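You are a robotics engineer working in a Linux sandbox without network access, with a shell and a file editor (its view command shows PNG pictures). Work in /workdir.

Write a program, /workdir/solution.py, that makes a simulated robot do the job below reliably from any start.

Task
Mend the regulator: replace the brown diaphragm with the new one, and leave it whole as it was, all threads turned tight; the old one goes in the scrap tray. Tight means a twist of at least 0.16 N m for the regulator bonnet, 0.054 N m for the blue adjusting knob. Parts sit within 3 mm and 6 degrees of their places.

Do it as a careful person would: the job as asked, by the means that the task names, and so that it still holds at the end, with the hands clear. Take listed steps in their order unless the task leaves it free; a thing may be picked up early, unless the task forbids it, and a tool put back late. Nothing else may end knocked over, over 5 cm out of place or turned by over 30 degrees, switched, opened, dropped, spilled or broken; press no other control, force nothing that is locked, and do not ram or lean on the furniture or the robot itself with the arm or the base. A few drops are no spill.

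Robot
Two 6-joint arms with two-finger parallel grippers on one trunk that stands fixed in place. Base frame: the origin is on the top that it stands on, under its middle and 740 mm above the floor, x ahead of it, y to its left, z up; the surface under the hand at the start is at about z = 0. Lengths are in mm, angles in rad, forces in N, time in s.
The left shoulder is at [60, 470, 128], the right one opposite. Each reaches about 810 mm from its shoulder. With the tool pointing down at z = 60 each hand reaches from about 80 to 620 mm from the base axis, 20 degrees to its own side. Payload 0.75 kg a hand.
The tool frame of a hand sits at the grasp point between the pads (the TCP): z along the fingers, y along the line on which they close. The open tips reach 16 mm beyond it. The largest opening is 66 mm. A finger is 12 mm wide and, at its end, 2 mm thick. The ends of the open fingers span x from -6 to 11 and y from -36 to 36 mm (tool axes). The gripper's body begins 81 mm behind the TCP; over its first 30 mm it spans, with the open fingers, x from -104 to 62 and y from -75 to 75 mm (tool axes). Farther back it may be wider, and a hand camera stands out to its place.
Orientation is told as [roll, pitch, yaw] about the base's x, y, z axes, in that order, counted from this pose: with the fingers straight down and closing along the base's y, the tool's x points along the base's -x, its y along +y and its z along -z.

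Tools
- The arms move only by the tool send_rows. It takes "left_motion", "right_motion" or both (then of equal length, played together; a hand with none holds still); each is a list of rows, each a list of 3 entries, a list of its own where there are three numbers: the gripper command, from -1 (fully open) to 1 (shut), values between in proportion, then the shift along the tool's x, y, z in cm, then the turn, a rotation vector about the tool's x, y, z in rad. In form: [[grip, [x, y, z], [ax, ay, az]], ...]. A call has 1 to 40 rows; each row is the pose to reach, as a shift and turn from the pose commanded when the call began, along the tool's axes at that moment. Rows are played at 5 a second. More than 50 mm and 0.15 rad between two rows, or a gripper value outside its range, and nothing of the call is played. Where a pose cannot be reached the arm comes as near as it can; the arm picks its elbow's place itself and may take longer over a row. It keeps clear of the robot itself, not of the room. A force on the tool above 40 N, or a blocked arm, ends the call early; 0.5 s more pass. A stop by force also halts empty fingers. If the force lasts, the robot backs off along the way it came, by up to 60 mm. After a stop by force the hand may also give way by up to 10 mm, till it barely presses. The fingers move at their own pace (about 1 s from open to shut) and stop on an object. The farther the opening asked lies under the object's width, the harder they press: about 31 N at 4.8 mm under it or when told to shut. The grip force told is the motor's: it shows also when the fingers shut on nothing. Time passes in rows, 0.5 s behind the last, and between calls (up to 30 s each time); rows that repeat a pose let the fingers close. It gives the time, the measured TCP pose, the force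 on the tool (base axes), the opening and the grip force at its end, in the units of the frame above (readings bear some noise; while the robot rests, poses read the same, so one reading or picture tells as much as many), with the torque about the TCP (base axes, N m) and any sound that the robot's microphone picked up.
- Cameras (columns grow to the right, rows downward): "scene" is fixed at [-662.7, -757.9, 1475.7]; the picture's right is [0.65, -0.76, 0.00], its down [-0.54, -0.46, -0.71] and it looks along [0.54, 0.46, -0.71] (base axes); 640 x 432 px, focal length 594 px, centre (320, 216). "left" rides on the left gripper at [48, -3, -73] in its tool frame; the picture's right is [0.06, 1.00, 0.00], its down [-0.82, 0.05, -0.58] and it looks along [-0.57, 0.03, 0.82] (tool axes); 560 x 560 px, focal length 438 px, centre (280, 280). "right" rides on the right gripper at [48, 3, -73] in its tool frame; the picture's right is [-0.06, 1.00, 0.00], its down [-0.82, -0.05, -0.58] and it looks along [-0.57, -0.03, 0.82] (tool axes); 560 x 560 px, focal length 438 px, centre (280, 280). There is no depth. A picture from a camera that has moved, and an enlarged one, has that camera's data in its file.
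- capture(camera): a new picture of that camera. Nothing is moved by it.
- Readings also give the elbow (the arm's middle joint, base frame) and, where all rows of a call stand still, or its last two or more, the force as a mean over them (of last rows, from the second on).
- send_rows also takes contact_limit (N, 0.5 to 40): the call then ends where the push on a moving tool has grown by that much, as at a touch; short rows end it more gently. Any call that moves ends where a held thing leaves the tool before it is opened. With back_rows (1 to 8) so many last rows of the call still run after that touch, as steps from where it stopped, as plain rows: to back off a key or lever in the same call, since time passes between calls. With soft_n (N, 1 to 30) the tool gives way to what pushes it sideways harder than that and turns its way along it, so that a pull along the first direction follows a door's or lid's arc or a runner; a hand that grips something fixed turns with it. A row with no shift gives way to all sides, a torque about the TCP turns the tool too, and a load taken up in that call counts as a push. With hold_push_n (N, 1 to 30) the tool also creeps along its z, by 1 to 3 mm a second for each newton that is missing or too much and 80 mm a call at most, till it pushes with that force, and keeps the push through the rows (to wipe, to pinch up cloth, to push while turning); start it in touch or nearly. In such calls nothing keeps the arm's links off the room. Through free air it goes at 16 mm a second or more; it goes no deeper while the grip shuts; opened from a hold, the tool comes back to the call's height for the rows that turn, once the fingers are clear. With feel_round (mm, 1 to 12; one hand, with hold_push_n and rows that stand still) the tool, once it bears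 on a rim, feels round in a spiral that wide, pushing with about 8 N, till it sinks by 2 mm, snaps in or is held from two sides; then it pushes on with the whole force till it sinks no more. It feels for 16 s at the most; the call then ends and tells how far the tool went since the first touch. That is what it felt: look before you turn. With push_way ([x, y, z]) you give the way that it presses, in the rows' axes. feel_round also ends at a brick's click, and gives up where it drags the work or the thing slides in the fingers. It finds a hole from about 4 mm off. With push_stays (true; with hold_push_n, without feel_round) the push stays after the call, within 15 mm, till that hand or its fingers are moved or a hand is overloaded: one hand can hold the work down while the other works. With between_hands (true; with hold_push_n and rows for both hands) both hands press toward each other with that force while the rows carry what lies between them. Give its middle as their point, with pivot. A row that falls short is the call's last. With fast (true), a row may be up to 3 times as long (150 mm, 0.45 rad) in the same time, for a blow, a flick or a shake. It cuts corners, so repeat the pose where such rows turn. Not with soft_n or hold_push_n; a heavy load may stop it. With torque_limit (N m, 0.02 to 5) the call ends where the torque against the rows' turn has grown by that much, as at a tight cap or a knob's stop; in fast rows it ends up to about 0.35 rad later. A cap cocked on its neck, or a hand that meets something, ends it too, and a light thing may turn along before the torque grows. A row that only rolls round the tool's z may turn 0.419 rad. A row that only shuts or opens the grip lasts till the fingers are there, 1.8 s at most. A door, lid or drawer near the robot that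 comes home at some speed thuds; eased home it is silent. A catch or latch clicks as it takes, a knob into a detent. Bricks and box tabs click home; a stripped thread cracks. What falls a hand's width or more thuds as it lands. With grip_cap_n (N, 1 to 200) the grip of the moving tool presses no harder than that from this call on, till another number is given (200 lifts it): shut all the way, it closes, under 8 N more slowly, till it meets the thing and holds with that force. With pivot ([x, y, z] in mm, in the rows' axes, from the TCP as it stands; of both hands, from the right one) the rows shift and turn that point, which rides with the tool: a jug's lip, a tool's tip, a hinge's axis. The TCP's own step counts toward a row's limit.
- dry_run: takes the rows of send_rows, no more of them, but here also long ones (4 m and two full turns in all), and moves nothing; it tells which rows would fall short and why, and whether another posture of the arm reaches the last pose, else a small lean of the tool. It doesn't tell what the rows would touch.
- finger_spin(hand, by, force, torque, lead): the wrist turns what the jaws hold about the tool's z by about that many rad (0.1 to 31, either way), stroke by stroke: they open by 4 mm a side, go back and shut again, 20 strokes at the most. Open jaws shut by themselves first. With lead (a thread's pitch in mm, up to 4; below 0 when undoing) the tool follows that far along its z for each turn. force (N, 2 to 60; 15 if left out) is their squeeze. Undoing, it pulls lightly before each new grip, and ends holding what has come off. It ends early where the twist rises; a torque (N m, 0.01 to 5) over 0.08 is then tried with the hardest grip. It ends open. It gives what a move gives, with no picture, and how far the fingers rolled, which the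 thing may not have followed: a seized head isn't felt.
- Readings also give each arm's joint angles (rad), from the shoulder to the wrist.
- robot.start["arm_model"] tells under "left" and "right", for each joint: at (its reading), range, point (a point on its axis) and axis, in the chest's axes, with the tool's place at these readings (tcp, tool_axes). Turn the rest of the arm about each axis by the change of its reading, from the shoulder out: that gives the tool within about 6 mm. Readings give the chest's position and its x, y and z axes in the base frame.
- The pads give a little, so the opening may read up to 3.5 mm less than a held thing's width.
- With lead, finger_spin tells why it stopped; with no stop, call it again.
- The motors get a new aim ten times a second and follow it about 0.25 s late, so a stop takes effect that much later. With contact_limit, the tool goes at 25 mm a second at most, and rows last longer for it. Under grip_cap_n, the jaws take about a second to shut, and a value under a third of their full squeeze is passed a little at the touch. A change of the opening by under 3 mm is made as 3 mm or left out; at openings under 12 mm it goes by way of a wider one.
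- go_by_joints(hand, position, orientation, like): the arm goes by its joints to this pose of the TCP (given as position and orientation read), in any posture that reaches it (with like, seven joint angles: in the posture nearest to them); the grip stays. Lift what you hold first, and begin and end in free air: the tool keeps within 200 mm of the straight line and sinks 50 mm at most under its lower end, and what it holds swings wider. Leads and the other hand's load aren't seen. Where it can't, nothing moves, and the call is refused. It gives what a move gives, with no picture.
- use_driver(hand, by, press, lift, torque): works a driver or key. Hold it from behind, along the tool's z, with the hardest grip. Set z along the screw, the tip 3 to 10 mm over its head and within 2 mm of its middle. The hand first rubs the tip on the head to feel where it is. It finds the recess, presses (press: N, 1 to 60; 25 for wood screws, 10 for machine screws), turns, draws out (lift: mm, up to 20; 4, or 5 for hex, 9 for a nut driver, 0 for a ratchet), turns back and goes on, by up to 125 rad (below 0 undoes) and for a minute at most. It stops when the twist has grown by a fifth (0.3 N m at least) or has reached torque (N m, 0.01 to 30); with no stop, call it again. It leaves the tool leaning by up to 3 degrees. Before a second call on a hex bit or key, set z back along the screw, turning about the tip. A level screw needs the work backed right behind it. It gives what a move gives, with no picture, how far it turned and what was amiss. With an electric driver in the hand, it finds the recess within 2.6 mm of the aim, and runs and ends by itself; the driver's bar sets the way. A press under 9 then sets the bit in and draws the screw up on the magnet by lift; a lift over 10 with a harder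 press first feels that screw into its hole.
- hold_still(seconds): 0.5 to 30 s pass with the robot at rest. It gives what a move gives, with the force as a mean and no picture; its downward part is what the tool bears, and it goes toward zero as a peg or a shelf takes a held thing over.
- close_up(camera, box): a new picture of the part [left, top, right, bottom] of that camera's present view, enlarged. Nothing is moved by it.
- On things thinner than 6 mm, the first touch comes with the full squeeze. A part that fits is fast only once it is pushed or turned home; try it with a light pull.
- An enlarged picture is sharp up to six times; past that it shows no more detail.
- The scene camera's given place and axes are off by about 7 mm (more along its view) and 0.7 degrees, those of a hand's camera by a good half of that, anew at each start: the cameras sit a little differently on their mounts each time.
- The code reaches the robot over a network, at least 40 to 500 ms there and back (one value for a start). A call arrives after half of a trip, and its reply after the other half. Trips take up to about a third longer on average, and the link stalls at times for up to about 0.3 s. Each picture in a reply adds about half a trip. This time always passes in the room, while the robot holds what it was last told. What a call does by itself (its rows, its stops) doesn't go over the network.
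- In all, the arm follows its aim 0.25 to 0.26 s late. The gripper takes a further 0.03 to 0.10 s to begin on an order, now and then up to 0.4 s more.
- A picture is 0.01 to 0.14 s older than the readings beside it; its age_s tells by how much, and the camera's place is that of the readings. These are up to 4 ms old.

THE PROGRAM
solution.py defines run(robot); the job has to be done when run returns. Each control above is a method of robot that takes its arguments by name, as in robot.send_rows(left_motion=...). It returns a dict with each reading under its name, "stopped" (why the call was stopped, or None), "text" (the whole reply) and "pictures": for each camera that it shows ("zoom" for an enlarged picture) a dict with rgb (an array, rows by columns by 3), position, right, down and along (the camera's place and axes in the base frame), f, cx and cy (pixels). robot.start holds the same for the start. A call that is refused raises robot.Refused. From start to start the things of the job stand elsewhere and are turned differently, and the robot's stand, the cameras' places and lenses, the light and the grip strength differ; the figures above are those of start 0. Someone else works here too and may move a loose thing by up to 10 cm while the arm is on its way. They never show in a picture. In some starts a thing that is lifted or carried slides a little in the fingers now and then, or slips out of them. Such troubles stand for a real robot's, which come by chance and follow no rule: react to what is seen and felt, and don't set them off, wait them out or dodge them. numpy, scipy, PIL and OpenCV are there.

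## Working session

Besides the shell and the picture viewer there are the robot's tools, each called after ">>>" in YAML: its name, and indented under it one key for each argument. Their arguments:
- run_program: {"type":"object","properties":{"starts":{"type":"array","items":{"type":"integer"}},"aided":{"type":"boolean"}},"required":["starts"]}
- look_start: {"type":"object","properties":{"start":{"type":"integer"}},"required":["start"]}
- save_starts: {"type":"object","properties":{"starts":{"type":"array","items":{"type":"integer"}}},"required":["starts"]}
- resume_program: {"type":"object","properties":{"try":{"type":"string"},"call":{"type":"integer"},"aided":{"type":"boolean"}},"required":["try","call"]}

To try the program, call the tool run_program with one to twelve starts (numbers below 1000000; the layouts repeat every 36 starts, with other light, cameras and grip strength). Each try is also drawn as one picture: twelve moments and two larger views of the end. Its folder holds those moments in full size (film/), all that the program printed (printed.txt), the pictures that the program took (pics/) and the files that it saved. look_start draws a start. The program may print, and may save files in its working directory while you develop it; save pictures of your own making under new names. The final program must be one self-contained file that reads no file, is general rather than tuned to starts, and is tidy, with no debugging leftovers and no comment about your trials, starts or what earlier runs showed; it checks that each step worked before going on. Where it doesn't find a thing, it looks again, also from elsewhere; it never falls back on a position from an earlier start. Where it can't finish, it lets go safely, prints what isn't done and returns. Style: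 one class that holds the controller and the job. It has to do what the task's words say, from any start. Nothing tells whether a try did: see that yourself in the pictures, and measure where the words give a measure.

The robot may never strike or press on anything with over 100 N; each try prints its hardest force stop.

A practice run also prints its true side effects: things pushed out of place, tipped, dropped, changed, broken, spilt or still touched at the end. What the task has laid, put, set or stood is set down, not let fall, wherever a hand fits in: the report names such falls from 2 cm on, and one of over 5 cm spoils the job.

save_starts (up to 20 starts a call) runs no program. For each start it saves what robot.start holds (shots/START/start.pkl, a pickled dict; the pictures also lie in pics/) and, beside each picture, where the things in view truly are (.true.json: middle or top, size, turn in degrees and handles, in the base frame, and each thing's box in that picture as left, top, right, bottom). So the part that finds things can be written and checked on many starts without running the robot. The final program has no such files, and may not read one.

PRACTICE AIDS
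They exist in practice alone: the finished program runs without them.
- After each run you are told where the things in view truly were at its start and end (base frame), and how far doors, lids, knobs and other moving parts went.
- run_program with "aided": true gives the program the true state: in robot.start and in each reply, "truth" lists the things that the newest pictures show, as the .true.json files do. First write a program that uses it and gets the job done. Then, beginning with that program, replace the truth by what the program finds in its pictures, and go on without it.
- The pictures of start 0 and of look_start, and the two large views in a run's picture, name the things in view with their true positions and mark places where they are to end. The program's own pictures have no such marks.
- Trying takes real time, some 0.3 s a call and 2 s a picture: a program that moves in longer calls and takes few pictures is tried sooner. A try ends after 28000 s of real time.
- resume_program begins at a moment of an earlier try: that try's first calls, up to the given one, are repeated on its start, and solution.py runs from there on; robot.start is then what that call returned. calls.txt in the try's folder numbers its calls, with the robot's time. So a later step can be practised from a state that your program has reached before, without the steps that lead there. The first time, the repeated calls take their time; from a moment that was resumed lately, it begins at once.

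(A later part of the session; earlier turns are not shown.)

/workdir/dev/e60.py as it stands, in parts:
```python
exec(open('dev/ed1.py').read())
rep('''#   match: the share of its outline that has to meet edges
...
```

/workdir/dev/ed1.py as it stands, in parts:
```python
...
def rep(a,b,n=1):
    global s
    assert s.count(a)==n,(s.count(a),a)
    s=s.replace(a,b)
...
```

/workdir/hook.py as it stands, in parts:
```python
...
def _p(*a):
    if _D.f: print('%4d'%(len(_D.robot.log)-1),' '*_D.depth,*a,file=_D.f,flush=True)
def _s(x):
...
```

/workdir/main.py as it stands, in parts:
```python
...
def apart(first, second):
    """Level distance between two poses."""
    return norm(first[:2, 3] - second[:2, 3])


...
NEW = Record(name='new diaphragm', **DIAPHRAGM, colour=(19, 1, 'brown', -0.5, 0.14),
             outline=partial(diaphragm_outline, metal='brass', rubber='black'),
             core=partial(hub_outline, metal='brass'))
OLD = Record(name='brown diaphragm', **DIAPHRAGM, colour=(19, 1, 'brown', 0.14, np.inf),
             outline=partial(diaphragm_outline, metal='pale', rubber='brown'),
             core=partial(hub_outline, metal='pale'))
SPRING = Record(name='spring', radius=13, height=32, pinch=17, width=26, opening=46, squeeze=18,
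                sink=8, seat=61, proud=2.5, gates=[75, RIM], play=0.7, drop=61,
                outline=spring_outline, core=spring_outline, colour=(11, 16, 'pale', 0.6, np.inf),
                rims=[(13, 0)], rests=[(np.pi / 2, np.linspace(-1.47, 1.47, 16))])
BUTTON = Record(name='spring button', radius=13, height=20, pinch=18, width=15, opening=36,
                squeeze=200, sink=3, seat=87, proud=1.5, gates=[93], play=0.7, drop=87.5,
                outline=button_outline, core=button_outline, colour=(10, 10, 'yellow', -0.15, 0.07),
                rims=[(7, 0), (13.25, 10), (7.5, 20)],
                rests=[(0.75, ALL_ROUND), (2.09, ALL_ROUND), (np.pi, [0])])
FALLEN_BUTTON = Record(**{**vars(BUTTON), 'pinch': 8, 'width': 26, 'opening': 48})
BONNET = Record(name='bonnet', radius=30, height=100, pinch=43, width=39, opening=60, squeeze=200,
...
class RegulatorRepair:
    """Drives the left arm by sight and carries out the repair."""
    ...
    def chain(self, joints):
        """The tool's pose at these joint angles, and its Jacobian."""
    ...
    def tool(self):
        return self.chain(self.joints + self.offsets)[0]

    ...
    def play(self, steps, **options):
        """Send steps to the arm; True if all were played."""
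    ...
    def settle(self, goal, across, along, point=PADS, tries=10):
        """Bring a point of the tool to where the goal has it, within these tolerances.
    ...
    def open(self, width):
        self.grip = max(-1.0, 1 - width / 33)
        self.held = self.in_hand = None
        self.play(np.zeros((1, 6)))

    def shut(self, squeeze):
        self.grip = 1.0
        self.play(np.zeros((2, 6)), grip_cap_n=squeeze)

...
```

```bash
cd /workdir; sed -n 960,1540p main.py
```

```text
            best = least_squares(misses, best, x_scale=scale, loss=loss, f_scale=2, max_nfev=20).x
        self.offsets, self.mount, self.regulator = unpack(best)

    def site(self, view):
        """The regulator's pose as this close view shows it, free of the arm's own small errors."""
        fit = self.fit(view, regulator_outline, self.regulator, [1.5, 1.5, 1, 0.002, 0.002, 0.006],
                       [3, 1.5, 0.8, 0.6])
        return fit.pose if fit.hits > 20 and fit.share > 0.6 else self.regulator

    def mounted(self, place):
        return apart(place, self.regulator) < 20 and place[2, 3] > 40

    def seated(self, part, place):
        """Whether a pose, taken from the last view, is the part's own in the regulator."""
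        place = inv(self.site(self.view)) @ place
        level = -2.5 < place[2, 3] - part.seat < part.proud and tilt(place) < 0.06
        return level and norm(place[:2, 3]) < 2

    def binned(self, place):
        tray = self.places.get(TRAY.name)
        return tray is not None and apart(place, tray) < 40 and place[2, 3] < 20

    # ------------------------------------------------------------ finding parts

    def detect(self, view, part, near, reach):
        """A part's pose in a view, within reach of a place, or None."""
        if part is TRAY:
            return self.detect_tray(view, near[:3, 3], reach)
        if self.mounted(near):
            seat = raised(self.site(view), part.seat)
            fit = self.fit(view, part.core, seat, [1, 1, 1, 0.05, 0.05, 0.001], CLOSING_IN[1:])
            if fit.share > 0.55 and fit.hits > 35:
                level = upright([*fit.pose[:2, 3], seat[2, 3]])
                return level if self.seated(part, fit.pose) else fit.pose
        best, best_score = None, 0.0
        for guess in self.guesses(view, part, near, reach):
            shape = part.core if self.mounted(guess) else self.unhidden(part.outline, guess)
            fit = self.fit(view, shape, guess, [4, 4, 2.5, 0.08, 0.08, 0.001], CLOSING_IN,
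                           pose(part.height / 2 * UP))
            score = fit.share - oddity(part, fit.pose)
            matched = fit.share > (0.45 if guess is near else 0.55) and fit.hits > 35
            if matched and score > best_score and not self.mistaken(view, part, fit.pose):
                best, best_score = fit.pose, score
            if best_score > 0.72:
                break
        return best

    def guesses(self, view, part, near, reach):
        """Poses that a part may have: as last known, else standing or fallen over nearby."""
        if reach < 100:
            yield near
        floors = [near[:3, 3] * [1, 1, 0]]
        if self.mounted(near):
            floors.append(apply(self.regulator, part.seat * UP))
        outward = bearing(near[:3, 3] - self.shoulder)
        rests = [np.eye(4)] + [leaning(foot_height(part, lean) * UP, 0, lean, outward + way)
                               for lean, ways in part.rests for way in ways]
        found = [(score, pose(place, rest[:3, :3])) for floor in floors for rest in rests
                 for score, place in self.candidates(
                     view, partial(turned, part.outline, rest[:3, :3]), floor + rest[:3, 3], reach)
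                 if tilt(rest) < FALLEN or self.mapped(self.table, place[None]) > 0]
        for _, guess in sorted(found, key=lambda hit: -hit[0])[:20]:
            yield guess

    def unhidden(self, outline, place):
        """The outline of a thing at a place, less what the regulator hides of it."""
        body = np.c_[apply(inv(place) @ self.regulator, BODY[:, :3]), BODY[:, 3]]
        return lambda eye: clear_of(outline(eye), eye, body)

    def mistaken(self, view, part, place):
        """Whether a loose thing's colour, or what is known to be there, shows it to be another."""
        if self.mounted(place):
            return False
        if beside(apply(place, part.height / 2 * UP), self.obstacles((part, TRAY))).min() < -5:
            return True
        radius, height, plane, low, high = part.colour
        ring = self.project(view, apply(place, arc(radius, height * UP, 0, np.pi, 24, None)[0]))
        colour = np.median(map_coordinates(view.planes[plane], ring.T[::-1], order=1))
        return not low < colour < high

    def detect_tray(self, view, centre, reach):
        """The middle of a tray-sized patch of yellow near a centre, or None."""
        corner = np.array([centre[0] - reach - 60, centre[1] - reach - 60, TRAY.height / 2])
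        flat = self.flatten(view, self.yellow(view), corner, 2.0, (int(reach + 60),) * 2)
        disc = np.float32(np.hypot(*np.mgrid[-30:31, -30:31]) < 30)
        score = cv2.filter2D(flat, -1, disc / disc.sum(), borderType=cv2.BORDER_CONSTANT)
        if score.max() < 0.35:
            return None
        row, column = np.unravel_index(score.argmax(), score.shape)
        return pose([corner[0] + 2 * column, corner[1] + 2 * row, 0])

    def yellow(self, view):
        """A view's pixels: 1 if yellow, -1 if not, 0 behind the fingers or the held part."""
        marks = np.float32(np.where(view.planes['yellow'] > 0.15, 1, -1) * view.free)
        if self.held:
            rims = [arc(self.held.radius + 2, z * UP, 0, np.pi, 16, None)[0]
                    for z in (0, min(self.held.height, 40))]
            pixels = self.project(view, apply(view.tool @ self.in_hand, np.concatenate(rims)))
            cv2.fillConvexPoly(marks, cv2.convexHull(np.int32(pixels)), 0)
        return marks

    def search(self, part, shots=()):
        """Survey the table for a part; a second view from aside tells it from a picture of it."""
        last = self.places.pop(part.name, None)
        for view in itertools.chain(map(self.develop, shots), self.survey(last)):
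            found = self.detect(view, part, pose(self.underfoot(view)), 220)
            if found is None:
                continue
            for yaw in bearing(found[:3, 3] - self.shoulder) + np.array([0.6, -0.6, 1.8, -1.8]):
                tool = self.vantage(found[:3, 3], 400, yaw)
                if tool is not None and apart(tool, view.tool) > 50 and self.move(tool):
                    again = self.detect(self.look(), part, found, 40)
                    if again is not None and apart(again, found) < (35 if part is TRAY else 8):
                        self.places[part.name] = again
                        return
        raise RuntimeError(f'the {part.name} was not found')

    def relocate(self, part):
        """Look for a part that is not where it was: first round that place, then everywhere."""
        last = self.places[part.name]
        for distance in (400,) if part.radius > 25 else (230, 400):
            self.ascend(0.65 * distance)
            spot = last[:3, 3] * [1, 1, 0]
            tool = self.vantage(spot, distance, bearing(spot - self.shoulder))
            if tool is None or (distance < 400 and self.crowding(tool, 66, self.obstacles()) > 20):
                continue
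            found = self.detect(self.look(), part, last, 130) if self.travel(tool) else None
            if found is not None:
                self.places[part.name] = found
                return
        self.search(part)

    def bare_spots(self, part):
        """The best bare places on the table within easy reach, each with a cost."""
        cells = self.cells()[::5, ::5].reshape(-1, 3)
        bare = distance_transform_edt(self.table > 0)[::5, ::5].ravel() * MAP_CELL
        things = self.obstacles()
        room = beside(cells, things)
        route = np.linspace(self.regulator[:3, 3], cells, 6)
        passage = beside(route, things[things[:, 3] > 160]).min((0, 2), initial=np.inf)
        wanted = np.where(things[:, 3] > 80, 105, 50 + part.height / 2)
        reach = (cells - self.shoulder)[:, :2]
        left, right = (reach @ [np.sin(end), np.cos(end)] * np.sign(end) for end in WAIST_RANGE)
        lacks = [(10, part.radius + 25 - bare), (1.5, 85 - bare), (4, (wanted - room).max(1)),
                 (20, part.radius + 20 - room.min(1)), (20, 12 - left), (20, 30 - right),
                 (10, abs(norm(reach, axis=1) - 375) - 180), (10, 110 - passage)]
        cost = sum(weight * np.maximum(0, lack) for weight, lack in lacks)
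        cost += 0.25 * norm(cells - self.regulator[:3, 3], axis=1)
        for _ in range(12):
            best = cost.argmin()
            yield cost[best] / 5, pose(cells[best])
            cost[norm(cells - cells[best], axis=1) < 35] = np.inf

    # ------------------------------------------------------------ handling parts

    def grasps(self, part, place, leans=LEANS):
        """Tool poses to take a part at a place, or to stand it there, each with a cost."""
        grip = self.in_hand if self.held else pose(PADS, DOWN)
        point = apply(place, (0 if self.held else part.pinch) * UP)
        fallen = tilt(place) if tilt(place) > FALLEN else 0.0
        if np.sin(fallen) > 0.3:
            options = [(bearing(-side * place[:3, 2]), side * lean, 0.0)
                       for side in (1, -1) for lean in leans]
        elif self.mounted(place):
            options = [(bearing(self.regulator[:3, 0]) + roll, 0.0, abs(roll))
                       for roll in (0, -0.8, 0.8)]
        else:
            options = [(bearing(point - self.shoulder) + roll, lean,
                        2 * abs(roll) - 8 * lean * np.cos(roll) * (abs(lean) > 1))
                       for roll in np.arange(-2.7, 2.8, 0.3) for lean in leans]
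        things = self.obstacles((part, TRAY) if self.binned(place) else (part,))
        visible = self.unhidden(part.outline, place)
        for yaw, lean, cost in options:
            rise = foot_height(part, lean) if self.held else 2 if fallen else 8 * np.sin(lean)
            tool = leaning(point + rise * UP, yaw, lean, yaw) @ inv(grip)
            skew = abs(abs(lean) - fallen)
            cost += 60 * skew * (1 + skew) + 15 * (skew > UPRIGHT)
            cost += 25 * sum(norm(difference(tool, tried) / [30, 30, 30, 0.7, 0.7, 0.7]) < 1
                             for tried in self.blocked)
            if not self.mounted(place):
                eye = apply(inv(place) @ tool, self.mount[:3, 3])
                cost += 20 * (1 - len(visible(eye)[0]) / len(part.outline(eye)[0]))
            yield cost + self.crowding(tool, part.opening, things), tool

    def choose(self, part, grasps):
        """The cheapest of these tool poses that the arm reaches, and can come to and leave."""
        for _, tool in sorted(grasps, key=lambda option: option[0]):
            ends = [tool, tool @ pose(-(part.height - part.pinch + 30) * UP)]
            if self.held:
                ends.append(raised(tool, TRAY.height + 15))
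            if any(self.posture(end, MARGIN + SPARE) is None for end in ends):
                continue
            if self.admits(np.linspace(self.joints, self.posture(tool) - self.offsets, 7)[1:]):
                return tool
        raise RuntimeError(f'the place for the {part.name} is out of reach')

    def pick(self, part):
        """Take hold of a part, looking at it anew on the way down; False if that fails."""
        self.open(part.opening)
        place = self.places[part.name]
        grasp = self.choose(part, self.grasps(part, place))
        above = part.height - part.pinch + 24
        if not self.travel(grasp @ pose(-above * UP)):
            self.blocked.append(grasp)
            return False
        for back in (above, 0, 0):
            found = self.detect(self.look(), part, place, 40)
            if found is None or (back == 0 and apart(found, place) > 8):
                self.blocked.append(grasp)
                self.move(self.tool @ pose(-(above - back) * UP), 12)
                self.relocate(part)
                return False
            shift = apply(found, part.pinch * UP) - apply(place, part.pinch * UP)
            swung = norm(found[:3, 2] - place[:3, 2]) > 0.25
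            place = self.places[part.name] = found
            grasp = pose(shift) @ grasp
            if swung or norm(shift) > 15:
                return False
            if back:
                self.settle(grasp @ pose(-back * UP), 2.0, 3.0)
                self.move(raised(grasp, 2), 8)
            elif self.settle(grasp, 1.1, 1.4, tries=0):
                break
            if not self.settle(grasp, 0.9, 1.2) and not self.settle(grasp, 2.0, 2.0, tries=0):
                break
        if self.settle(grasp, 2.0, 2.0, tries=0):
            self.shut(part.squeeze)
            if self.take(part, place):
                return self.lift(place[2, 3] + (18 if self.mounted(place) else 12))
        self.blocked.append(grasp)
        self.move(grasp @ pose(-above * UP), 8)
        return False

    def take(self, part, place):
        """Begin to carry the part that the jaws have shut on; False if they have missed it."""
        if not self.gripping(part.width):
            self.open(part.opening)
            return False
        view = self.look()
        place = inv(view.tool) @ place
        axis = DOWN @ place[:3, 2]
        guess = pose(place[:3, 3] * [1, 0, 1], DOWN @ turn([0, np.arctan2(axis[0], axis[2]), 0]))
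        fit = self.fit(view, part.outline, view.tool @ guess, [1.5, 0.7, 0.7, 0.015, 0.02, 0.001],
                       CLOSING_IN, pose(part.pinch * UP))
        self.held = part
        self.in_hand = self.grasped = inv(view.tool) @ fit.pose if fit.share > 0.5 else guess
        return True

    def inspect(self):
        """See whether the held part has slid or swung in the fingers; False if it is lost."""
        part = self.held
        self.places[part.name] = self.tool @ self.in_hand
        if not self.gripping(part.width):
            self.open(part.opening)
            return False
        view = self.look()
        guesses = [(-0.02, self.grasped, CLOSING_IN[2:])]
        for lean, slide in itertools.product(0.17 * np.arange(-4, 5),
                                             range(-8, part.height - part.pinch, 4)):
            guess = pose(PADS, turn([0, lean, 0])) @ pose(slide * UP - PADS) @ self.grasped
            guesses.append((0.2 * abs(lean) + 0.003 * abs(slide), guess, CLOSING_IN))
        best, best_score = None, 0.42
        for doubt, guess, reaches in sorted(guesses, key=lambda option: option[0]):
            if best_score > 0.85 - 2 * doubt and best is not None:
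                break
            fit = self.fit(view, part.outline, view.tool @ guess, [0.5, 0.7, 3, 0.015, 0.12, 0.001],
                           reaches, pose(apply(inv(guess), PADS)))
            if fit.share - doubt > best_score and fit.hits > 25:
                best, best_score = fit.pose, fit.share - doubt
        if best is None:
            self.feel_down()
            return False
        self.in_hand, self.places[part.name] = inv(view.tool) @ best, best
        return True

    def feel_down(self):
        """Lower the held part by feel till it stands on something, and let go."""
        down = inv(self.aim)[:3, :3] @ -UP * (self.tool @ self.in_hand)[2, 3]
        self.play(np.outer(np.linspace(0, 1, 31)[1:], [*down, 0, 0, 0]), contact_limit=15)
        self.release(self.held)

    def lift(self, height):
        """Raise the held part till its foot is at this height; it is let go if it sticks."""
        rise = max(0.0, height - (self.tool @ self.in_hand)[2, 3])
        goal = raised(self.tool, rise)
        if self.posture(goal) is None:
            goal = self.tool @ pose(-rise * UP)
        self.move(goal, 8)
        if self.held and self.gripping(self.held.width) and self.tool[2, 3] < goal[2, 3] - 8:
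            self.release(self.held)
        return self.held is not None

    def release(self, part):
        """Let go and draw the hand straight back; the part's pose as then seen, or None."""
        place = self.tool @ self.in_hand
        self.relax()
        self.open(part.opening)
        self.move(self.tool @ pose(-(part.height - part.pinch + 26) * UP), 8)
        found = self.detect(self.look(), part, place, 40)
        self.places[part.name] = place if found is None else found
        return found

    def carry(self, place, height):
        """Carry the held part to a height above a place; False if it does not get there."""
        tool = place @ inv(self.in_hand)
        if self.travel(raised(tool, height + self.held.sink)):
            return self.inspect()
        self.blocked.append(tool)
        return False

    def set_down(self, part, place):
        """Lower the held part onto a place and let go; its pose as then seen, or None."""
        if not self.move(raised(place, 4) @ inv(self.in_hand), 8) or not self.inspect():
            return None
        self.creep(place[2, 3] - 0.5, self.in_hand[:3, 3])
        return self.release(part)

    def over_tray(self, spot):
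        """Whether all that the last view shows round a spot is the tray's yellow."""
        corner = spot[:3, 3] - [34, 34, 0]
        flat = self.flatten(self.view, self.yellow(self.view), corner, 2.0, (35, 35))
        return (flat > 0.5).sum() > max(40, 12 * (flat < -0.5).sum())

    def park(self, part):
        """Set the held part on a bare spot, as upright as can be; True if it then stands."""
        leans = [0.0]
        if self.skew > FALLEN:
            leans += [side * lean for lean in (0.3, *dict(part.rests)) for side in (1, -1)]
        grasps = [(cost + more, tool) for cost, spot in self.bare_spots(part)
                  for more, tool in self.grasps(part, spot, leans)]
        place = self.choose(part, grasps) @ self.in_hand
        found = self.set_down(part, place) if self.carry(place, 22) else None
        if self.held:
            self.table[norm(self.cells() - place[:3, 3], axis=2) < 10] = 0
        return found is not None and tilt(found) < 0.15

    def discard(self, part):
        """Lay the held part in the scrap tray."""
        spot = raised(self.places[TRAY.name], TRAY.floor)
        place = self.choose(part, self.grasps(part, spot)) @ self.in_hand
        if not self.carry(place, TRAY.height + 10):
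            return False
        if not self.over_tray(spot):
            self.relocate(TRAY)
            return False
        found = self.set_down(part, place)
        return found is not None and apart(found, spot) < 25

    def align(self, gate, across):
        """Bring the held part just over a gate, by sight of both; True if it was there.

        It will pass the gate on a swing of the shoulder, so the goal lies on that swing.
        """
        site, foot = self.site(self.view), self.in_hand[:3, 3]
        joints = self.posture(raised(site, gate) @ inv(self.in_hand))
        if joints is None:
            raise RuntimeError('the regulator is out of reach')
        goal = self.chain(joints + self.swing(3, joints, foot))[0]
        if self.settle(goal, 1.3 * across, 1.6, foot, tries=0):
            return True
        if self.tool[2, 3] > goal[2, 3] + 7:
            self.move(raised(goal, 3), 6)
        self.settle(goal, across, max(1.3, 2 * across), foot)
        return False

    def install(self, part):
        """Lower the held part into its place in the regulator and see that it is seated."""
        clear = part.gates[0] + 12
        if self.skew < UPRIGHT:
            if not self.carry(self.regulator, clear):
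                return False
            for _ in range(7 + 3 * len(part.gates)):
                if self.skew > UPRIGHT:
                    break
                site = self.site(self.view)
                place = inv(site) @ self.places[part.name]
                if place[2, 3] < part.drop + 1.5 and tilt(place) < 0.1:
                    found = self.release(part)
                    return found is not None and self.seated(part, found)
                gate = next((gate for gate in part.gates if gate < place[2, 3] + 2), part.gates[-1])
                if self.align(gate, part.play):
                    depth = part.drop if gate == part.gates[-1] else gate - 4
                    self.creep(site[2, 3] + depth, self.in_hand[:3, 3])
                if not self.inspect():
                    return False
            self.lift(clear)
        if self.inspect():
            self.park(part)
        return False

    def bring(self, part, deliver):
        """Pick a part up and deliver it, starting over whenever a check fails."""
        for _ in range(14):
            if self.bumps > 2:
                raise RuntimeError('the hand keeps running into something')
            if not (self.held or self.fetch(part)) or not self.inspect():
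                continue
            if self.held is FALLEN_BUTTON:
                self.park(self.held)
            elif deliver(part):
                return
        raise RuntimeError(f'the {part.name} could not be put in its place')

    def fetch(self, part):
        """Take a part in the way that suits how it lies; False if that fails."""
        place = self.places[part.name]
        if part is BONNET and self.mounted(place):
            return self.unscrew_bonnet()
        return self.pick(FALLEN_BUTTON if part is BUTTON and tilt(place) > FALLEN else part)

    # ------------------------------------------------------------ threads

    def grip_thread(self, thread, wrist):
        """Shut the jaws on the knob or the bonnet, on its axis and with the wrist at this angle."""
        self.open(BONNET.opening)
        self.roll(self.joints[5] - wrist)
        yaw = bearing(-self.tool[:3, 0])
        goal = upright(apply(self.regulator, thread.pinch * UP), yaw) @ HANGING @ pose(-PADS)
        if abs(goal[2, 3] - self.tool[2, 3]) > 8:
            self.move(goal, 10)
        self.settle(goal, 0.8, 1.5)
        self.shut(200)
        if not self.gripping(BONNET.width + 1):
            raise RuntimeError(f'the {thread.name} could not be gripped')

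    def knob_height(self):
        """Rise off the knob and measure the height of its top."""
        self.open(BONNET.opening)
        self.ascend(180)
        for height, yaw in ((180, 0.0), (195, 0.7), (195, -0.7), (220, 0.0)):
            self.move(raised(self.regulator, height) @ upright([0, 0, 0], yaw) @ HANGING)
            view = self.look()
            site = self.site(view)
            fit = self.fit(view, knob_outline, raised(site, 53), [0.3, 0.3, 5, 0.002, 0.002, 0.001],
                           [5, 3, 1.5, 0.8])
            if fit.share > 0.5:
                return (inv(site) @ fit.pose)[2, 3] + BONNET.height
        raise RuntimeError('the knob is not to be seen on the regulator')

    def unscrew(self, thread, angle):
        strokes = int(np.ceil(angle / 4.4))
        for _ in range(strokes):
            self.grip_thread(thread, 1.7 - angle / strokes)
            self.roll(-angle / strokes, 0.25, -angle / strokes * PITCH / (2 * np.pi))

    def unscrew_bonnet(self):
        """Turn the bonnet off its thread and lift it over the spring."""
        angle = 2 * np.pi * (BONNET.seat - self.places[BONNET.name][2, 3]) / PITCH + 4.4
        for _ in range(5):
            self.unscrew(BONNET_THREAD, max(angle, 2.0))
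            before = self.tool
            for pull in (7, 13):
                self.move(raised(before, pull) @ upright([0, 0, 0], -0.15), 2)
                rise = self.tool[2, 3] - before[2, 3]
                if rise < 1.5:
                    break
            if rise > 6:
                self.places[BONNET.name] = raised(self.regulator, BONNET.seat + rise)
                taken = self.take(BONNET, self.places[BONNET.name])
                return taken and self.lift(BUTTON.seat + BUTTON.height + 8)
            self.move(before, 2)
            angle = 4.0
        raise RuntimeError('the bonnet did not come off')

    def tighten(self, thread):
        """Turn in strokes till the twist rises, then in small steps; True once it is enough."""
        for _ in range(int(thread.turns * 2 * np.pi / 3.8) + 5):
            self.grip_thread(thread, 2.2)
            if self.roll(3.8, 0.1, 3.8 * PITCH / (2 * np.pi), torque_limit=thread.brake):
                continue
            for _ in range(12):
                before = self.twist()
                self.roll(0.035)
                tight = (before + self.twist()) / 2 >= thread.least
                if tight and self.twist() >= thread.twist:
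                    break
            if tight:
                self.relax()
                return True
        return False

    def twist(self):
        return self.reply['left_ft_torque'][2]

    # ------------------------------------------------------------ the job

    def prepare(self):
        """Find everything, and stand a new diaphragm closer that takes a leaning hand."""
        self.anchor()
        self.clear_right_hand()
        self.find_regulator()
        self.calibrate()
        shots = []
        for view in self.survey():
            self.chart(view)
            shots.append(view.shot)
        self.find_leaflet()
        self.search(TRAY, shots)
        self.search(NEW, shots)
        grasp = self.choose(NEW, self.grasps(NEW, self.places[NEW.name]))
        for part in (OLD, SPRING, BUTTON, BONNET):
            self.places[part.name] = raised(self.regulator, CLOSED if part is BONNET else part.seat)
        roomy = self.crowding(grasp, NEW.opening, self.obstacles([NEW])) < 20
        if tilt(HANGING @ grasp) > UPRIGHT and roomy:
            self.bring(NEW, self.park)

    def back_off_knob(self):
        self.travel(raised(self.regulator, 185) @ HANGING)
        self.closed_height = self.knob_height()
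        missing = KNOB_THREAD.turns
        for _ in range(3):
            self.unscrew(KNOB_THREAD, 2 * np.pi * missing)
            self.open_height = self.knob_height()
            missing = KNOB_THREAD.turns - (self.open_height - self.closed_height) / PITCH
            if missing < 0.8:
                return
        raise RuntimeError('the knob did not turn')

    def close_bonnet(self):
        """Screw the bonnet on; where it comes tight too high, it is taken off and set on anew."""
        for _ in range(3):
            self.bring(BONNET, self.install)
            tight = self.tighten(BONNET_THREAD)
            rise = self.knob_height() - self.open_height
            if tight and rise < 1.2:
                return
            self.places[BONNET.name] = raised(self.regulator, CLOSED + max(0.0, rise))
        raise RuntimeError('the bonnet did not come tight')

    def close_knob(self):
        for _ in range(2):
            if self.tighten(KNOB_THREAD) and abs(self.knob_height() - self.closed_height) < 1.2:
                return
        raise RuntimeError('the knob did not come tight at its former height')

    def withdraw(self):
        """Put down whatever is still held and take the hand clear."""
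        for _ in range(3):
            with suppress(RuntimeError):
                if self.held and self.inspect():
                    self.park(self.held)
        if self.held:
            self.feel_down()
        self.open(66)
        self.ascend(SAFE_HEIGHT - 40)

    def run(self):
        steps = [('find the regulator, the new diaphragm and the tray', self.prepare),
                 ('back off the knob', self.back_off_knob),
                 ('take off the bonnet', partial(self.bring, BONNET, self.park)),
                 ('take off the spring button', partial(self.bring, BUTTON, self.park)),
                 ('take out the spring', partial(self.bring, SPRING, self.park)),
                 ('scrap the brown diaphragm', partial(self.bring, OLD, self.discard)),
                 ('fit the new diaphragm', partial(self.bring, NEW, self.install)),
                 ('put back the spring', partial(self.bring, SPRING, self.install)),
                 ('put back the spring button', partial(self.bring, BUTTON, self.install)),
                 ('put back and tighten the bonnet', self.close_bonnet),
                 ('tighten the knob', self.close_knob)]
        try:
            while steps:
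                steps[0][1]()
                steps.pop(0)
            print('The regulator is mended.')
        except (RuntimeError, self.robot.Refused) as trouble:
            print(f'Stopped: {trouble}. Not done: ' + '; '.join(name for name, _ in steps) + '.')
        with suppress(self.robot.Refused):
            self.withdraw()


def run(robot):
    RegulatorRepair(robot).run()
```

```bash
cd /workdir; ls runs/055_start1034; ls runs/055_start1034/pics | head -50; cat /tmp/exp.py; cat /tmp/state.py | cut -c1-300; cat hook.py; cat t45.py
```

```text
calls.txt
dbg.txt
film
film.png
log.pkl
pics
printed.txt
solution.py
585_left.json
585_left.png
602_left.json
602_left.png
617_left.json
617_left.png
633_left.json
633_left.png
650_left.json
650_left.png
667_left.json
667_left.png
683_left.json
683_left.png
698_left.json
698_left.png
715_left.json
715_left.png
733_left.json
733_left.png
751_left.json
751_left.png
766_left.json
766_left.png
788_left.json
788_left.png
803_left.json
803_left.png
def _exp(job):
    job.places[BUTTON.name]=leaning([291,204.7,4.3],0,0.75,np.radians(50));job.blocked=[]
    try: job.bring(BUTTON,job.install);print('done')
    except RuntimeError as e: print('FAILED',e)
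RegulatorRepair.run=_exp
import base64 as _b,zlib as _z
_STATE=_pk.loads(_z.decompress(_b.b64decode(b'eJzsvQ+QXVla2Hd3Z3a8u2knipUSViI7IhOrdlmBRTVRmFird5sFDWJ7x/ICgga8q9mdaVb27o52NEuYYkl6wtKMys2ww4iB7qGmmgxurxkFE2TCCGO9e82ipIp+LmCqIMIVEFAeMBFenHHsKJg47zvf+e75zrnnnHvuffe++173+ao+vVa/v/3evd/vff/X7v+RX3l7IuR7r75r422feOKxxz9+FX5866NPXf2bV9/18OCff+3z7372h9YfHv
def _init(self,robot):
    self.__dict__.update(_STATE);self.robot=robot;self.view=None
    self.held={p.name:p for p in (NEW,OLD,SPRING,BUTTON,BONNET)}.get(self.held)
    self.note(robot.hold_still(seconds=0.5));self.anchor()
RegulatorRepair.__init__=_init


# ======== development hooks (not part of the final program) ========
import pickle as _pk, time as _tm, traceback as _tb
np.set_printoptions(suppress=True, precision=2, linewidth=220)
class Logged:
    def __init__(s,robot):
        s._r=robot; s.start=robot.start; s.Refused=robot.Refused; s.log=[('start',{},s._strip(robot.start))]; s.truth={}
    def _strip(s,rep):
        o=dict(rep); o['pictures']={c:{**{k:v for k,v in p.items() if k!='rgb'},'png':cv2.imencode('.png',p['rgb'][:,:,::-1])[1]} for c,p in rep.get('pictures',{}).items()}
        return o
    def __getattr__(s,n):
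        f=getattr(s._r,n)
        def g(**kw):
            rep=f(**kw); s.log.append((n,kw,s._strip(rep)))
            x=' | '.join(l for l in rep['text'].split('\n') if not l.startswith(('t:','left_','right_','chest','left joints','right joints')))
            if n not in('capture','close_up') and 'every row is in reach' not in x and (x.strip() or rep.get('stopped')): _p('!!',rep.get('stopped'),x[:300])
            for t in rep.get('truth',[]):
                if 'centre' in t and any(k in t['name'] for k in('diaph','bonnet','knob','spring','tray','leaflet')):
                    k=(t['centre'],t.get('tilt'))
                    if s.truth.get(t['name'])!=k: s.truth[t['name']]=k;_p('   TRUE',t['name'],t['centre'],'tilt',t.get('tilt'),t.get('foot_top_z'))
            return rep
        return g
_D=Record(f=None,depth=0,robot=None)
def _p(*a):
    if _D.f: print('%4d'%(len(_D.robot.log)-1),' '*_D.depth,*a,file=_D.f,flush=True)
def _s(x):
    if isinstance(x,np.ndarray) and x.shape==(4,4): return '<%s t%.1f y%.0f>'%(x[:3,3].round(1),np.degrees(tilt(x)) if tilt(x)<2.3 else -np.degrees(np.pi-tilt(x)),np.degrees(bearing(x[:3,0]*np.sign(x[2,2]))))
    if isinstance(x,Record):
        if hasattr(x,'name'): return x.name
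        if hasattr(x,'share'): return 'fit(%s %d %.2f)'%(_s(x.pose),x.hits,x.share)
        return 'view'
    if isinstance(x,(tuple,list)): return '('+','.join(map(_s,x))+')'
    if isinstance(x,(float,np.floating)): return '%.2f'%x
    if callable(x): return getattr(x,'__name__','f')
    return 'shot' if isinstance(x,dict) else str(x)
def _wrap(name,big):
    f=getattr(RegulatorRepair,name)
    def g(self,*a,**k):
        if big: _p('>',name,*map(_s,a),'t=%s'%self.reply['t'])
        n=len(_D.robot.log);_D.depth+=1
        try: r=f(self,*a,**k)
        finally: _D.depth-=1
        x=''
        if name in('settle','move','creep'):
            if name=='settle' and len(_D.robot.log)==n and k.get('tries')==0: return r
            x='n=%d at %s'%(len(_D.robot.log)-n,_s(self.tool))
            if name!='creep' and a[0] is not None: x+=' err %s'%difference(a[0],self.tool)[:3].round(1)
            x+=' F%s'%self.reply['left_wrist_force']
        if name=='inspect' and self.held: x='in_hand %s axis %s place %s'%(self.in_hand[:3,3],np.degrees(self.in_hand[:2,2]).round(1),_s(self.places[self.held.name]))
        if name=='shut': x='gap %s force %s'%(self.reply['left_finger_gap'],self.reply['left_gripper_force'])
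        if name=='roll': x='q6 %.2f T%s F%s %s'%(self.joints[5],self.reply['left_ft_torque'],self.reply['left_wrist_force'],_s(self.tool))
        if name=='calibrate': x='offsets %s mount %s reg %s gain %s sag %s drag %s'%(np.degrees(self.offsets),difference(self.mount,self.read_mount)*[1,1,1,57,57,57],_s(self.regulator),self.gain,(self.sag*1e3).round(0),(self.drag*1e3).round(0))
        if name=='fit': _p('  fit',getattr(a[1],'__name__','part')[:6],_s(r));return r
        _p('<' if big else ' ',name,*([] if big or name in('move','settle','choose') else map(_s,a)),'->',_s(r),x)
        return r
    setattr(RegulatorRepair,name,g)
for _n in 'find_regulator calibrate search relocate pick set_down park discard install bring tighten unscrew release back_off_knob unscrew_bonnet close_bonnet close_knob withdraw'.split(): _wrap(_n,True)
for _n in 'move settle creep roll shut detect inspect spot_regulator site choose align seated knob_height over_tray fit find_fingertips anchor'.split(): _wrap(_n,False)
def run(robot,out='dbg.txt'):
    _D.robot=robot=Logged(robot);_D.f=open(out,'w');_D.job=job=RegulatorRepair(robot);t=_tm.process_time()
    try: job.run()
    except Exception: _tb.print_exc();_p(_tb.format_exc())
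    finally:
        print('calls',len(robot.log),'t',job.reply['t'],'cpu %.0f'%(_tm.process_time()-t),'MB',__import__('resource').getrusage(0).ru_maxrss//1024)
        if out=='dbg.txt': _pk.dump(robot.log,open('log.pkl','wb'))
import cv2,sys,numpy as np,glob
d='runs/%s/pics/'%sys.argv[1]
ims=[]
for n in sys.argv[2].split(','):
    im=cv2.imread(d+'%03d_left.png'%int(n));im=cv2.resize(im,(336,336),interpolation=cv2.INTER_AREA);cv2.putText(im,n,(4,16),0,.6,(0,0,255),2);ims.append(im)
while len(ims)%5: ims.append(0*ims[0])
cv2.imwrite('v/a.jpg',np.vstack([np.hstack(ims[i:i+5]) for i in range(0,len(ims),5)]))
```

```bash
cd /workdir; cut -c1-220 runs/055_start1034/printed.txt | head -70
```

```text
FAILED the spring button could not be put in its place
calls 228 t 1204.8 cpu 4 MB 184
```

```bash
cd /workdir; grep -v "  fit " runs/055_start1034/dbg.txt | cut -c1-200 | head -50; python3 t45.py 055_start1034 585,602,617,633,650
```

```text
   1     TRUE new diaphragm [300.0, 119.0, 66.0] tilt 0 [57.0, 75.0]
   1     TRUE regulator bonnet [226.0, 261.0, 32.0] tilt 0 [0.0, 64.0]
   1     TRUE blue adjusting knob [226.0, 261.0, 80.0] tilt 0 [60.0, 100.0]
   1     TRUE leaflet [574.0, 159.0, 133.0] tilt 0 [0.0, 265.0]
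   1     TRUE scrap tray [216.0, -51.0, 15.0] tilt 0 [0.0, 30.0]
   2    anchor -> None 
   2  > bring spring button g t=850.1
   2   > pick spring button t=850.1
   4      choose -> <[287.5 200.5  22.2] t-0.0 y-130> 
   8      move -> True n=4 at <[287.3 200.9  80.6] t-0.3 y-130> err [ 0.2 -0.4 -1.6] F[1.3, -0.7, 5.4]
   9      move -> True n=1 at <[287.7 200.6  57.3] t-0.1 y-130> err [-0.2 -0.1  0.8] F[0.6, -0.6, 4.8]
  10       TRUE green spring [299.0, 120.0, 77.0] tilt 0 [61.0, 93.0]
  10       TRUE spring button [290.0, 198.0, 12.0] tilt 43 [-6.0, 30.0]
  10       TRUE brown diaphragm [216.0, -51.0, 13.0] tilt 0 [4.0, 22.0]
  10      detect view spring button <[291.  204.7   4.3] t43.0 y-8> 40 -> <[290.1 204.7   4.4] t43.1 y-8> 
  10      settle -> True n=0 at <[287.7 200.6  57.3] t-0.1 y-130> err [-1.1 -0.1  0.8] F[0.6, -0.6, 4.8]
  11      move -> True n=1 at <[289.6 201.   24.6] t-0.2 y-129> err [-3.  -0.4 -0.4] F[1.9, 0.3, 9.2]
  13      settle -> False n=2 at <[290.  201.6  23.1] t-0.3 y-129> err [-3.4 -1.  -0.9] F[-2.5, 7.2, 5.7]
  15      move -> True n=2 at <[285.3 198.9  59.2] t-0.1 y-131> err [ 1.3  1.7 -1. ] F[-0.2, -0.3, -7.6]
  15   < pick -> False 
  15   > pick spring button t=868.1
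  17      choose -> <[286.6 200.5  22.2] t-0.0 y50> 
  18      move -> True n=1 at <[285.4 198.2  75.4] t-0.0 y-131> err [0.2 0.4 0.7] F[0.6, -1.1, -7.5]
  24      move -> True n=6 at <[283.6 204.   74.9] t-0.6 y50> err [ 3.  -3.5  1.3] F[1.6, 0.0, -5.8]
  25      move -> True n=1 at <[286.5 199.5  57.5] t-0.1 y50> err [0.1 1.  0.7] F[1.5, -1.2, 4.8]
  26      detect view spring button <[290.1 204.7   4.4] t43.1 y-8> 40 -> <[290.8 204.9   4.5] t42.9 y-8> 
  26      settle -> True n=0 at <[286.5 199.5  57.5] t-0.1 y50> err [0.8 1.1 0.9] F[1.5, -1.2, 4.8]
  27      move -> True n=1 at <[290.4 201.7  25. ] t-0.3 y51> err [-3.  -1.1 -0.6] F[1.9, 0.7, 8.1]
  29      settle -> False n=2 at <[290.4 202.6  23.5] t-0.6 y51> err [-3.1 -1.9 -1.2] F[-0.6, 6.9, 4.9]
  30      move -> True n=1 at <[285.  198.1  56.9] t-0.2 y50> err [2.3 2.5 1.5] F[0.9, -0.2, -7.6]
  30   < pick -> False 
  30   > pick spring button t=892.4
  32      choose -> <[287.4 200.7  22.3] t-0.0 y-130> 
  33      move -> True n=1 at <[284.3 197.7  86.8] t-0.2 y49> err [0.8 0.3 1.2] F[0.7, -0.6, -8.1]
  39      move -> True n=6 at <[285.8 200.6  89.6] t-0.0 y-130> err [ 1.6  0.1 -1.6] F[5.3, -6.7, -3.1]
  40      move -> True n=1 at <[285.4 200.4  57.4] t-0.3 y-130> err [1.9 0.3 0.9] F[0.9, -1.5, 4.8]
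  41      detect view spring button <[290.8 204.9   4.5] t42.9 y-8> 40 -> <[290.  204.6   4.6] t43.3 y-9> 
  41      settle -> True n=0 at <[285.4 200.4  57.4] t-0.3 y-130> err [1.1 0.1 1. ] F[0.9, -1.5, 4.8]
  42      move -> True n=1 at <[289.1 201.2  25. ] t-0.4 y-129> err [-2.6 -0.8 -0.6] F[3.3, -1.2, 9.4]
  44      settle -> False n=2 at <[289.6 201.7  24.3] t-0.0 y-129> err [-3.  -1.2 -1.8] F[-1.3, 6.5, 9.5]
  45      move -> True n=1 at <[285.3 198.   56.8] t-0.1 y-130> err [1.2 2.5 1.7] F[0.8, 0.6, -8.3]
  45   < pick -> False 
  45   > pick spring button t=917.3
  47      choose -> <[286.5 200.4  22.4] t-0.0 y50> 
  48      move -> True n=1 at <[282.8 197.9  86.1] t-0.1 y-130> err [ 2.6 -0.2  1.9] F[0.6, -0.3, -6.8]
  54      move -> True n=6 at <[287.1 199.   92.2] t-0.5 y50> err [-0.6  1.4 -4.2] F[2.6, -5.0, -3.4]
  55      move -> True n=1 at <[285.1 201.7  55.9] t-0.3 y50> err [ 1.4 -1.3  2.6] F[0.8, -1.0, 4.7]
  56      detect view spring button <[290.  204.6   4.6] t43.3 y-9> 40 -> <[291.2 204.6   4.6] t43.0 y-8> 
  57      settle -> True n=1 at <[286.9 200.2  58.1] t-0.1 y50> err [0.8 0.2 0.4] F[-3.6, 4.4, -3.2]
  58      move -> True n=1 at <[290.2 202.3  24.1] t-0.2 y51> err [-2.5 -1.9  0.3] F[0.6, 2.3, 8.5]
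```

View /workdir/v/a.jpg

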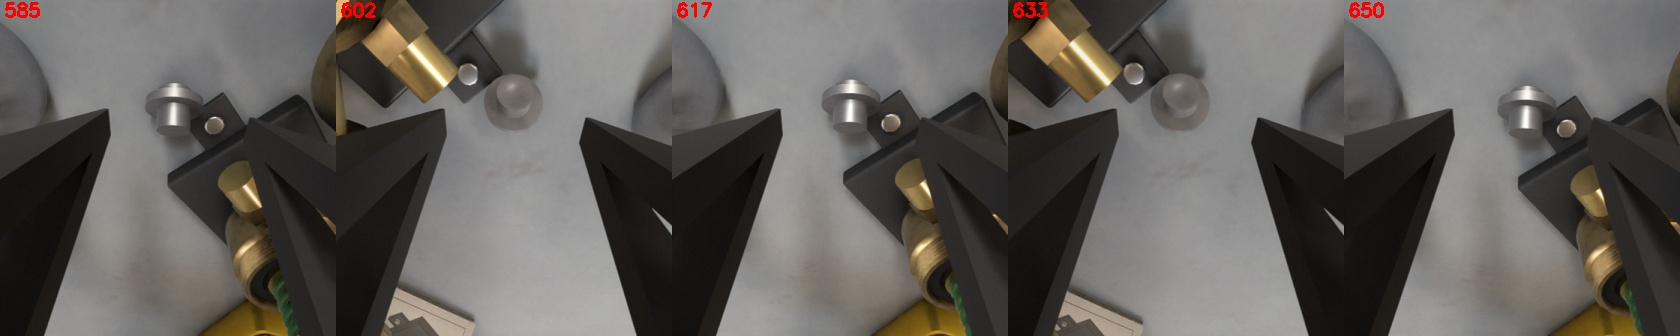

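```bash
cd /workdir; cp main.py old/main_055.py; cat dev/ed1.py; cat > dev/e61.py <<'EOF'
exec(open('dev/ed1.py').read())
rep("'width': 26, 'opening': 48}","'width': 26, 'opening': 40}")
rep("""        if self.settle(grasp, 2.0, 2.0, tries=0):
            self.shut(part.squeeze)""","""        failures = sum(apart(grasp, tried) < 10 for tried in self.blocked)
        if self.settle(grasp, min(2.0 + failures, 4.5), min(2.0 + failures, 3.0), tries=0):
            self.shut(part.squeeze)""")
open('main.py','w').write(s)
EOF
python3 dev/e61.py; cat main.py hook.py /tmp/state.py /tmp/exp.py > solution.py; cat exp2.py
```

```text
import re
s=open('main.py').read()
def rep(a,b,n=1):
    global s
    assert s.count(a)==n,(s.count(a),a)
    s=s.replace(a,b)
def meth(name,new):
    """replace a whole method (with decorator kept)"""
    global s
    m=re.search(r'    def %s\(.*?(?=\n    (?:def |@|# ---)|\n\ndef run)'%name,s,re.S)
    assert m,name
    s=s[:m.start()]+new.strip('\n')+'\n'+s[m.end():]

# ---- experiment: injected drops, normal flow
INJ={'spring':[('park',25)],'spring button':[('park',35)]}
def _inject(job,part,h):
    job.move(raised(job.tool,h-(job.tool@job.in_hand)[2,3]),8)
    if part.name=='spring': job.move(job.tool@pose(rotation=turn([0,-0.45,0])),8) or job.move(job.tool@pose(rotation=turn([0.45,0,0])),8)
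    g=job.grip;job.grip=1-(part.width+6)/33;job.play(np.zeros((1,6)));job.grip=g;job.play(np.zeros((2,6)))
    _p('INJECT',part.name,h)
_sd=RegulatorRepair.set_down
def _set_down(self,part,place):
    if INJ.get(part.name) and INJ[part.name][0][0]=='park':
        _inject(self,part,INJ[part.name].pop(0)[1])
        if not self.inspect(): return None
    return _sd(self,part,place)
RegulatorRepair.set_down=_set_down
def _exp(job):
    try:
        job.prepare();job.back_off_knob()
        for p in (BONNET,BUTTON,SPRING): job.bring(p,job.park)
        print('parked')
    except RuntimeError as e: print('FAILED',e)
    job.withdraw()
RegulatorRepair.run=_exp
```

>>> resume_program:
  try: "053_start1034"
  call: 522
  aided: true

```text
start 1034: the program ran to its end; ended at 986 s after 100 calls; force stops 0; side effects: none; picture: runs/056_start1034/film.png
truly, at the start (base frame, mm): new diaphragm middle [174.0, 82.0, 9.0], turned 166.0 degrees; regulator bonnet middle [300.0, 120.0, 84.0], turned -90.0 degrees; blue adjusting knob middle [300.0, 120.0, 129.0], turned -90.0 degrees; scrap tray top [216.0, -51.0, 4.0], turned -67.0 degrees; red hose middle [325.0, -487.0, 5.0]; leaflet middle [574.0, 159.0, 133.0], turned -83.0 degrees; red hose plug middle [418.0, -415.0, 9.0], turned -90.0 degrees; red hose plug middle [418.0, -560.0, 9.0], turned -90.0 degrees; blue hose plug middle [418.0, -355.0, 9.0], turned -90.0 degrees; scrap tray middle [216.0, -51.0, 15.0], turned -67.0 degrees; work gloves middle [568.0, 526.0, 13.0], turned -170.0 degrees
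truly, at the end (base frame, mm): new diaphragm middle [300.0, 120.0, 66.0], turned -56.0 degrees; green spring middle [299.0, 120.0, 77.0], turned -135.0 degrees; spring button middle [300.0, 120.0, 97.0], turned -169.0 degrees; regulator bonnet middle [226.0, 261.0, 32.0], turned -73.0 degrees; blue adjusting knob middle [226.0, 261.0, 80.0], turned -72.0 degrees; brown diaphragm middle [216.0, -51.0, 13.0], turned 167.0 degrees; scrap tray top [216.0, -51.0, 4.0], turned -67.0 degrees; scrap tray middle [216.0, -51.0, 15.0], turned -67.0 degrees; leaflet middle [574.0, 159.0, 133.0], turned -83.0 degrees; red hose middle [325.0, -487.0, 5.0]; red hose plug middle [418.0, -415.0, 9.0], turned -90.0 degrees; red hose plug middle [418.0, -560.0, 9.0], turned -90.0 degrees; blue hose plug middle [418.0, -355.0, 9.0], turned -90.0 degrees
done
calls 101 t 985.7 cpu 9 MB 322
```

```bash
cd /workdir; grep -v "  fit " runs/056_start1034/dbg.txt | cut -c1-170 | grep -E ">|shut|TRUE spring b" | grep -v "move ->\|site" | head -50; cat inj.sh; cat sm.sh; cat mk.sh
```

```text
   1     TRUE spring button [303.0, 212.0, 12.0] tilt 43 [-6.0, 30.0]
   2      TRUE spring button [302.0, 211.0, 12.0] tilt 43 [-6.0, 30.0]
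   2    anchor -> None 
   2  > bring spring button g t=850.1
   2   > pick spring button t=850.1
   3       TRUE spring button [301.0, 209.0, 12.0] tilt 43 [-6.0, 30.0]
   4        TRUE spring button [300.0, 209.0, 12.0] tilt 43 [-6.0, 30.0]
   4      choose -> <[287.5 200.5  22.2] t-0.0 y-130> 
   5        TRUE spring button [300.0, 208.0, 12.0] tilt 43 [-6.0, 30.0]
   6        TRUE spring button [296.0, 204.0, 12.0] tilt 43 [-6.0, 30.0]
   8        TRUE spring button [292.0, 199.0, 12.0] tilt 43 [-6.0, 30.0]
   9        TRUE spring button [290.0, 198.0, 12.0] tilt 43 [-6.0, 30.0]
  10      detect view spring button <[291.  204.7   4.3] t43.0 y-8> 40 -> <[290.  204.6   4.3] t43.2 y-9> 
  10      settle -> True n=0 at <[287.6 200.4  57.3] t-0.1 y-130> err [-1.1 -0.   0.8] F[1.0, -1.4, 4.8]
  13      settle -> False n=2 at <[289.9 201.9  23.8] t-0.5 y-129> err [-3.5 -1.5 -1.7] F[-1.1, 7.4, 6.9]
  14   < pick -> False 
  14   > pick spring button t=867.4
  16      choose -> <[286.5 200.4  22.1] t-0.0 y-130> 
  20      detect view spring button <[290.  204.6   4.3] t43.2 y-9> 40 -> <[290.  204.7   4.5] t43.2 y-9> 
  20      settle -> True n=0 at <[286.3 200.8  57.2] t-0.5 y-130> err [ 0.2 -0.3  1.1] F[0.3, 0.3, 4.8]
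  23      settle -> False n=2 at <[289.6 201.3  23.8] t-0.1 y-129> err [-3.1 -0.9 -1.5] F[-1.5, 6.5, 10.3]
  24   < pick -> False 
  24   > pick spring button t=880.1
  26      choose -> <[286.5 200.5  22.3] t-0.0 y50> 
  35      detect view spring button <[290.  204.7   4.5] t43.2 y-9> 40 -> <[291.  204.8   4.7] t43.0 y-8> 
  36      settle -> True n=1 at <[286.5 200.   58.2] t-0.1 y50> err [1.  0.6 0.3] F[-3.4, 3.3, -2.1]
  39      settle -> False n=2 at <[290.6 201.9  23.8] t-0.1 y51> err [-3.1 -1.3 -1.2] F[2.3, 2.5, 9.9]
  40        TRUE spring button [293.0, 198.0, 12.0] tilt 39 [-5.0, 29.0]
  40      shut 200 -> None gap 24.8 force 32.8
  42        TRUE spring button [291.0, 195.0, 22.0] tilt 38 [5.0, 39.0]
  42   < pick -> True 
  43     inspect -> True in_hand [-3.03  0.35 19.92] axis [34.6 -0.9] place <[291.1 202.4  13.7] t37.2 y50>
  43   > park spring button t=906.6
  44        TRUE spring button [292.0, 194.0, 23.0] tilt 38 [6.0, 41.0]
  44      choose -> <[279.  386.5  17.7] t-37.2 y-22> 
  46        TRUE spring button [289.0, 194.0, 112.0] tilt 38 [94.0, 129.0]
  48        TRUE spring button [284.0, 242.0, 112.0] tilt 37 [96.0, 129.0]
  50        TRUE spring button [278.0, 340.0, 111.0] tilt 17 [96.0, 125.0]
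  52        TRUE spring button [274.0, 390.0, 112.0] tilt 2 [102.0, 123.0]
  54        TRUE spring button [275.0, 389.0, 29.0] tilt 6 [18.0, 41.0]
  55      inspect -> True in_hand [-6.16  0.22 23.32] axis [38.2  0.3] place <[270.4 389.4  19.2] t5.0 y-21>
  55    > set_down spring button <[270. 390.   0.] t0.0 y-21> t=931.0
  56         TRUE spring button [277.0, 388.0, 14.0] tilt 1 [4.0, 25.0]
  57         TRUE spring button [277.0, 388.0, 15.0] tilt 1 [4.0, 25.0]
  57       inspect -> True in_hand [-6.15  0.17 23.27] axis [38.2  0.4] place <[271.  388.3   4.9] t0.4 y-21>
  58         TRUE spring button [275.0, 388.0, 11.0] tilt 0 [1.0, 21.0]
  59         TRUE spring button [275.0, 388.0, 10.0] tilt 1 [0.0, 20.0]
  59       creep -0.50 [-6.15  0.17 23.27] -> True n=2 at <[279.6 384.7  21. ] t-42.7 y-21> F[-0.8, 0.7, 4.5]
  59     > release spring button t=936.1
  60         TRUE spring button [275.0, 388.0, 10.0] tilt 0 [0.0, 20.0]
d=$(ls -d /workdir/runs/$1 | tail -1); echo "== $d"
awk '/INJECT/{on=1} on' $d/dbg.txt | grep -E "INJECT|detect view|< pick -> F|< park|> relocate|> search|stopped|< bring|TRUE (green spring|spring button).*tilt [1-9][0-9]" | sed -E 's/  */ /g; s/detect view (spring button|spring|bonnet|new diaphragm|brown diaphragm) <[^>]*>/det/; s/ t=.*//; s/TRUE (green spring|spring button)/T/; s/(tilt [0-9]+) .*/\1/; s/\.[0-9]//g' | awk '{k=$2; if(k=="T"&&pk=="T")next; pk=k; print}' | cut -c1-60 | head -${2:-60} | tr '\n' ';'; echo
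# short summary of trouble in a batch
for r in runs/$1*; do echo -n "${r#runs/}: "; grep -E '> (relocate)|< .*-> False|stopped|as far as|leant|fall short|heard|inspect -> False|left the|Error' $r/dbg.txt | grep -v "torque\|twist" | sed -E 's/  */ /g; s/ t=[0-9.]+//; s/ (g|None) / /; s/diaphragm//; s/\(shot.*//; s/\(the readings.*//' | cut -c1-50 | tr '\n' ';' | cut -c1-${2:-500}; echo; done | grep -v '^$'
cd /workdir; cat main.py hook.py > solution.py; python3 -c "import solution"
```

```bash
cd /workdir; cat > exp3.py <<'EOF'

# ---- experiment: one injected drop per part, at a random place on its way
_I=Record(left=None,on=False)
_c=RegulatorRepair.carry
def _carry(self,place,height):
    if _I.left is None:
        rng=np.random.default_rng(int(abs(self.regulator[0,3])*1000))
        _I.left={p.name:rng.uniform(0,d) for p,d in PARTS}
    _I.on=True
    try: return _c(self,place,height)
    finally: _I.on=False
RegulatorRepair.carry=_carry
_f=RegulatorRepair.follow
def _follow(self,path,moving,learning):
    part=self.held
    if _I.on and part and part.name in _I.left:
        pts=np.array([self.tool[:3,3]]+[self.chain(j+self.offsets)[0][:3,3] for j in path])
        run=np.cumsum(norm(np.diff(pts,axis=0),axis=1))
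        if run[-1]>_I.left[part.name]:
            k=int(np.searchsorted(run,_I.left.pop(part.name)))+1
            _f(self,path[:k],moving,0.0)
            _p('INJECT',part.name,_s(self.tool@self.in_hand))
            g=self.grip;self.grip=1-(part.width+5)/33;self.play(np.zeros((1,6)));self.grip=g;self.play(np.zeros((2,6)))
            return False
        _I.left[part.name]-=run[-1]
    return _f(self,path,moving,learning)
RegulatorRepair.follow=_follow
PARTS=[(BUTTON,500),(SPRING,450),(OLD,260),(NEW,220)]
EOF
cat main.py hook.py exp3.py > solution.py; python3 -c "import solution"
```

```text
(no output)
```

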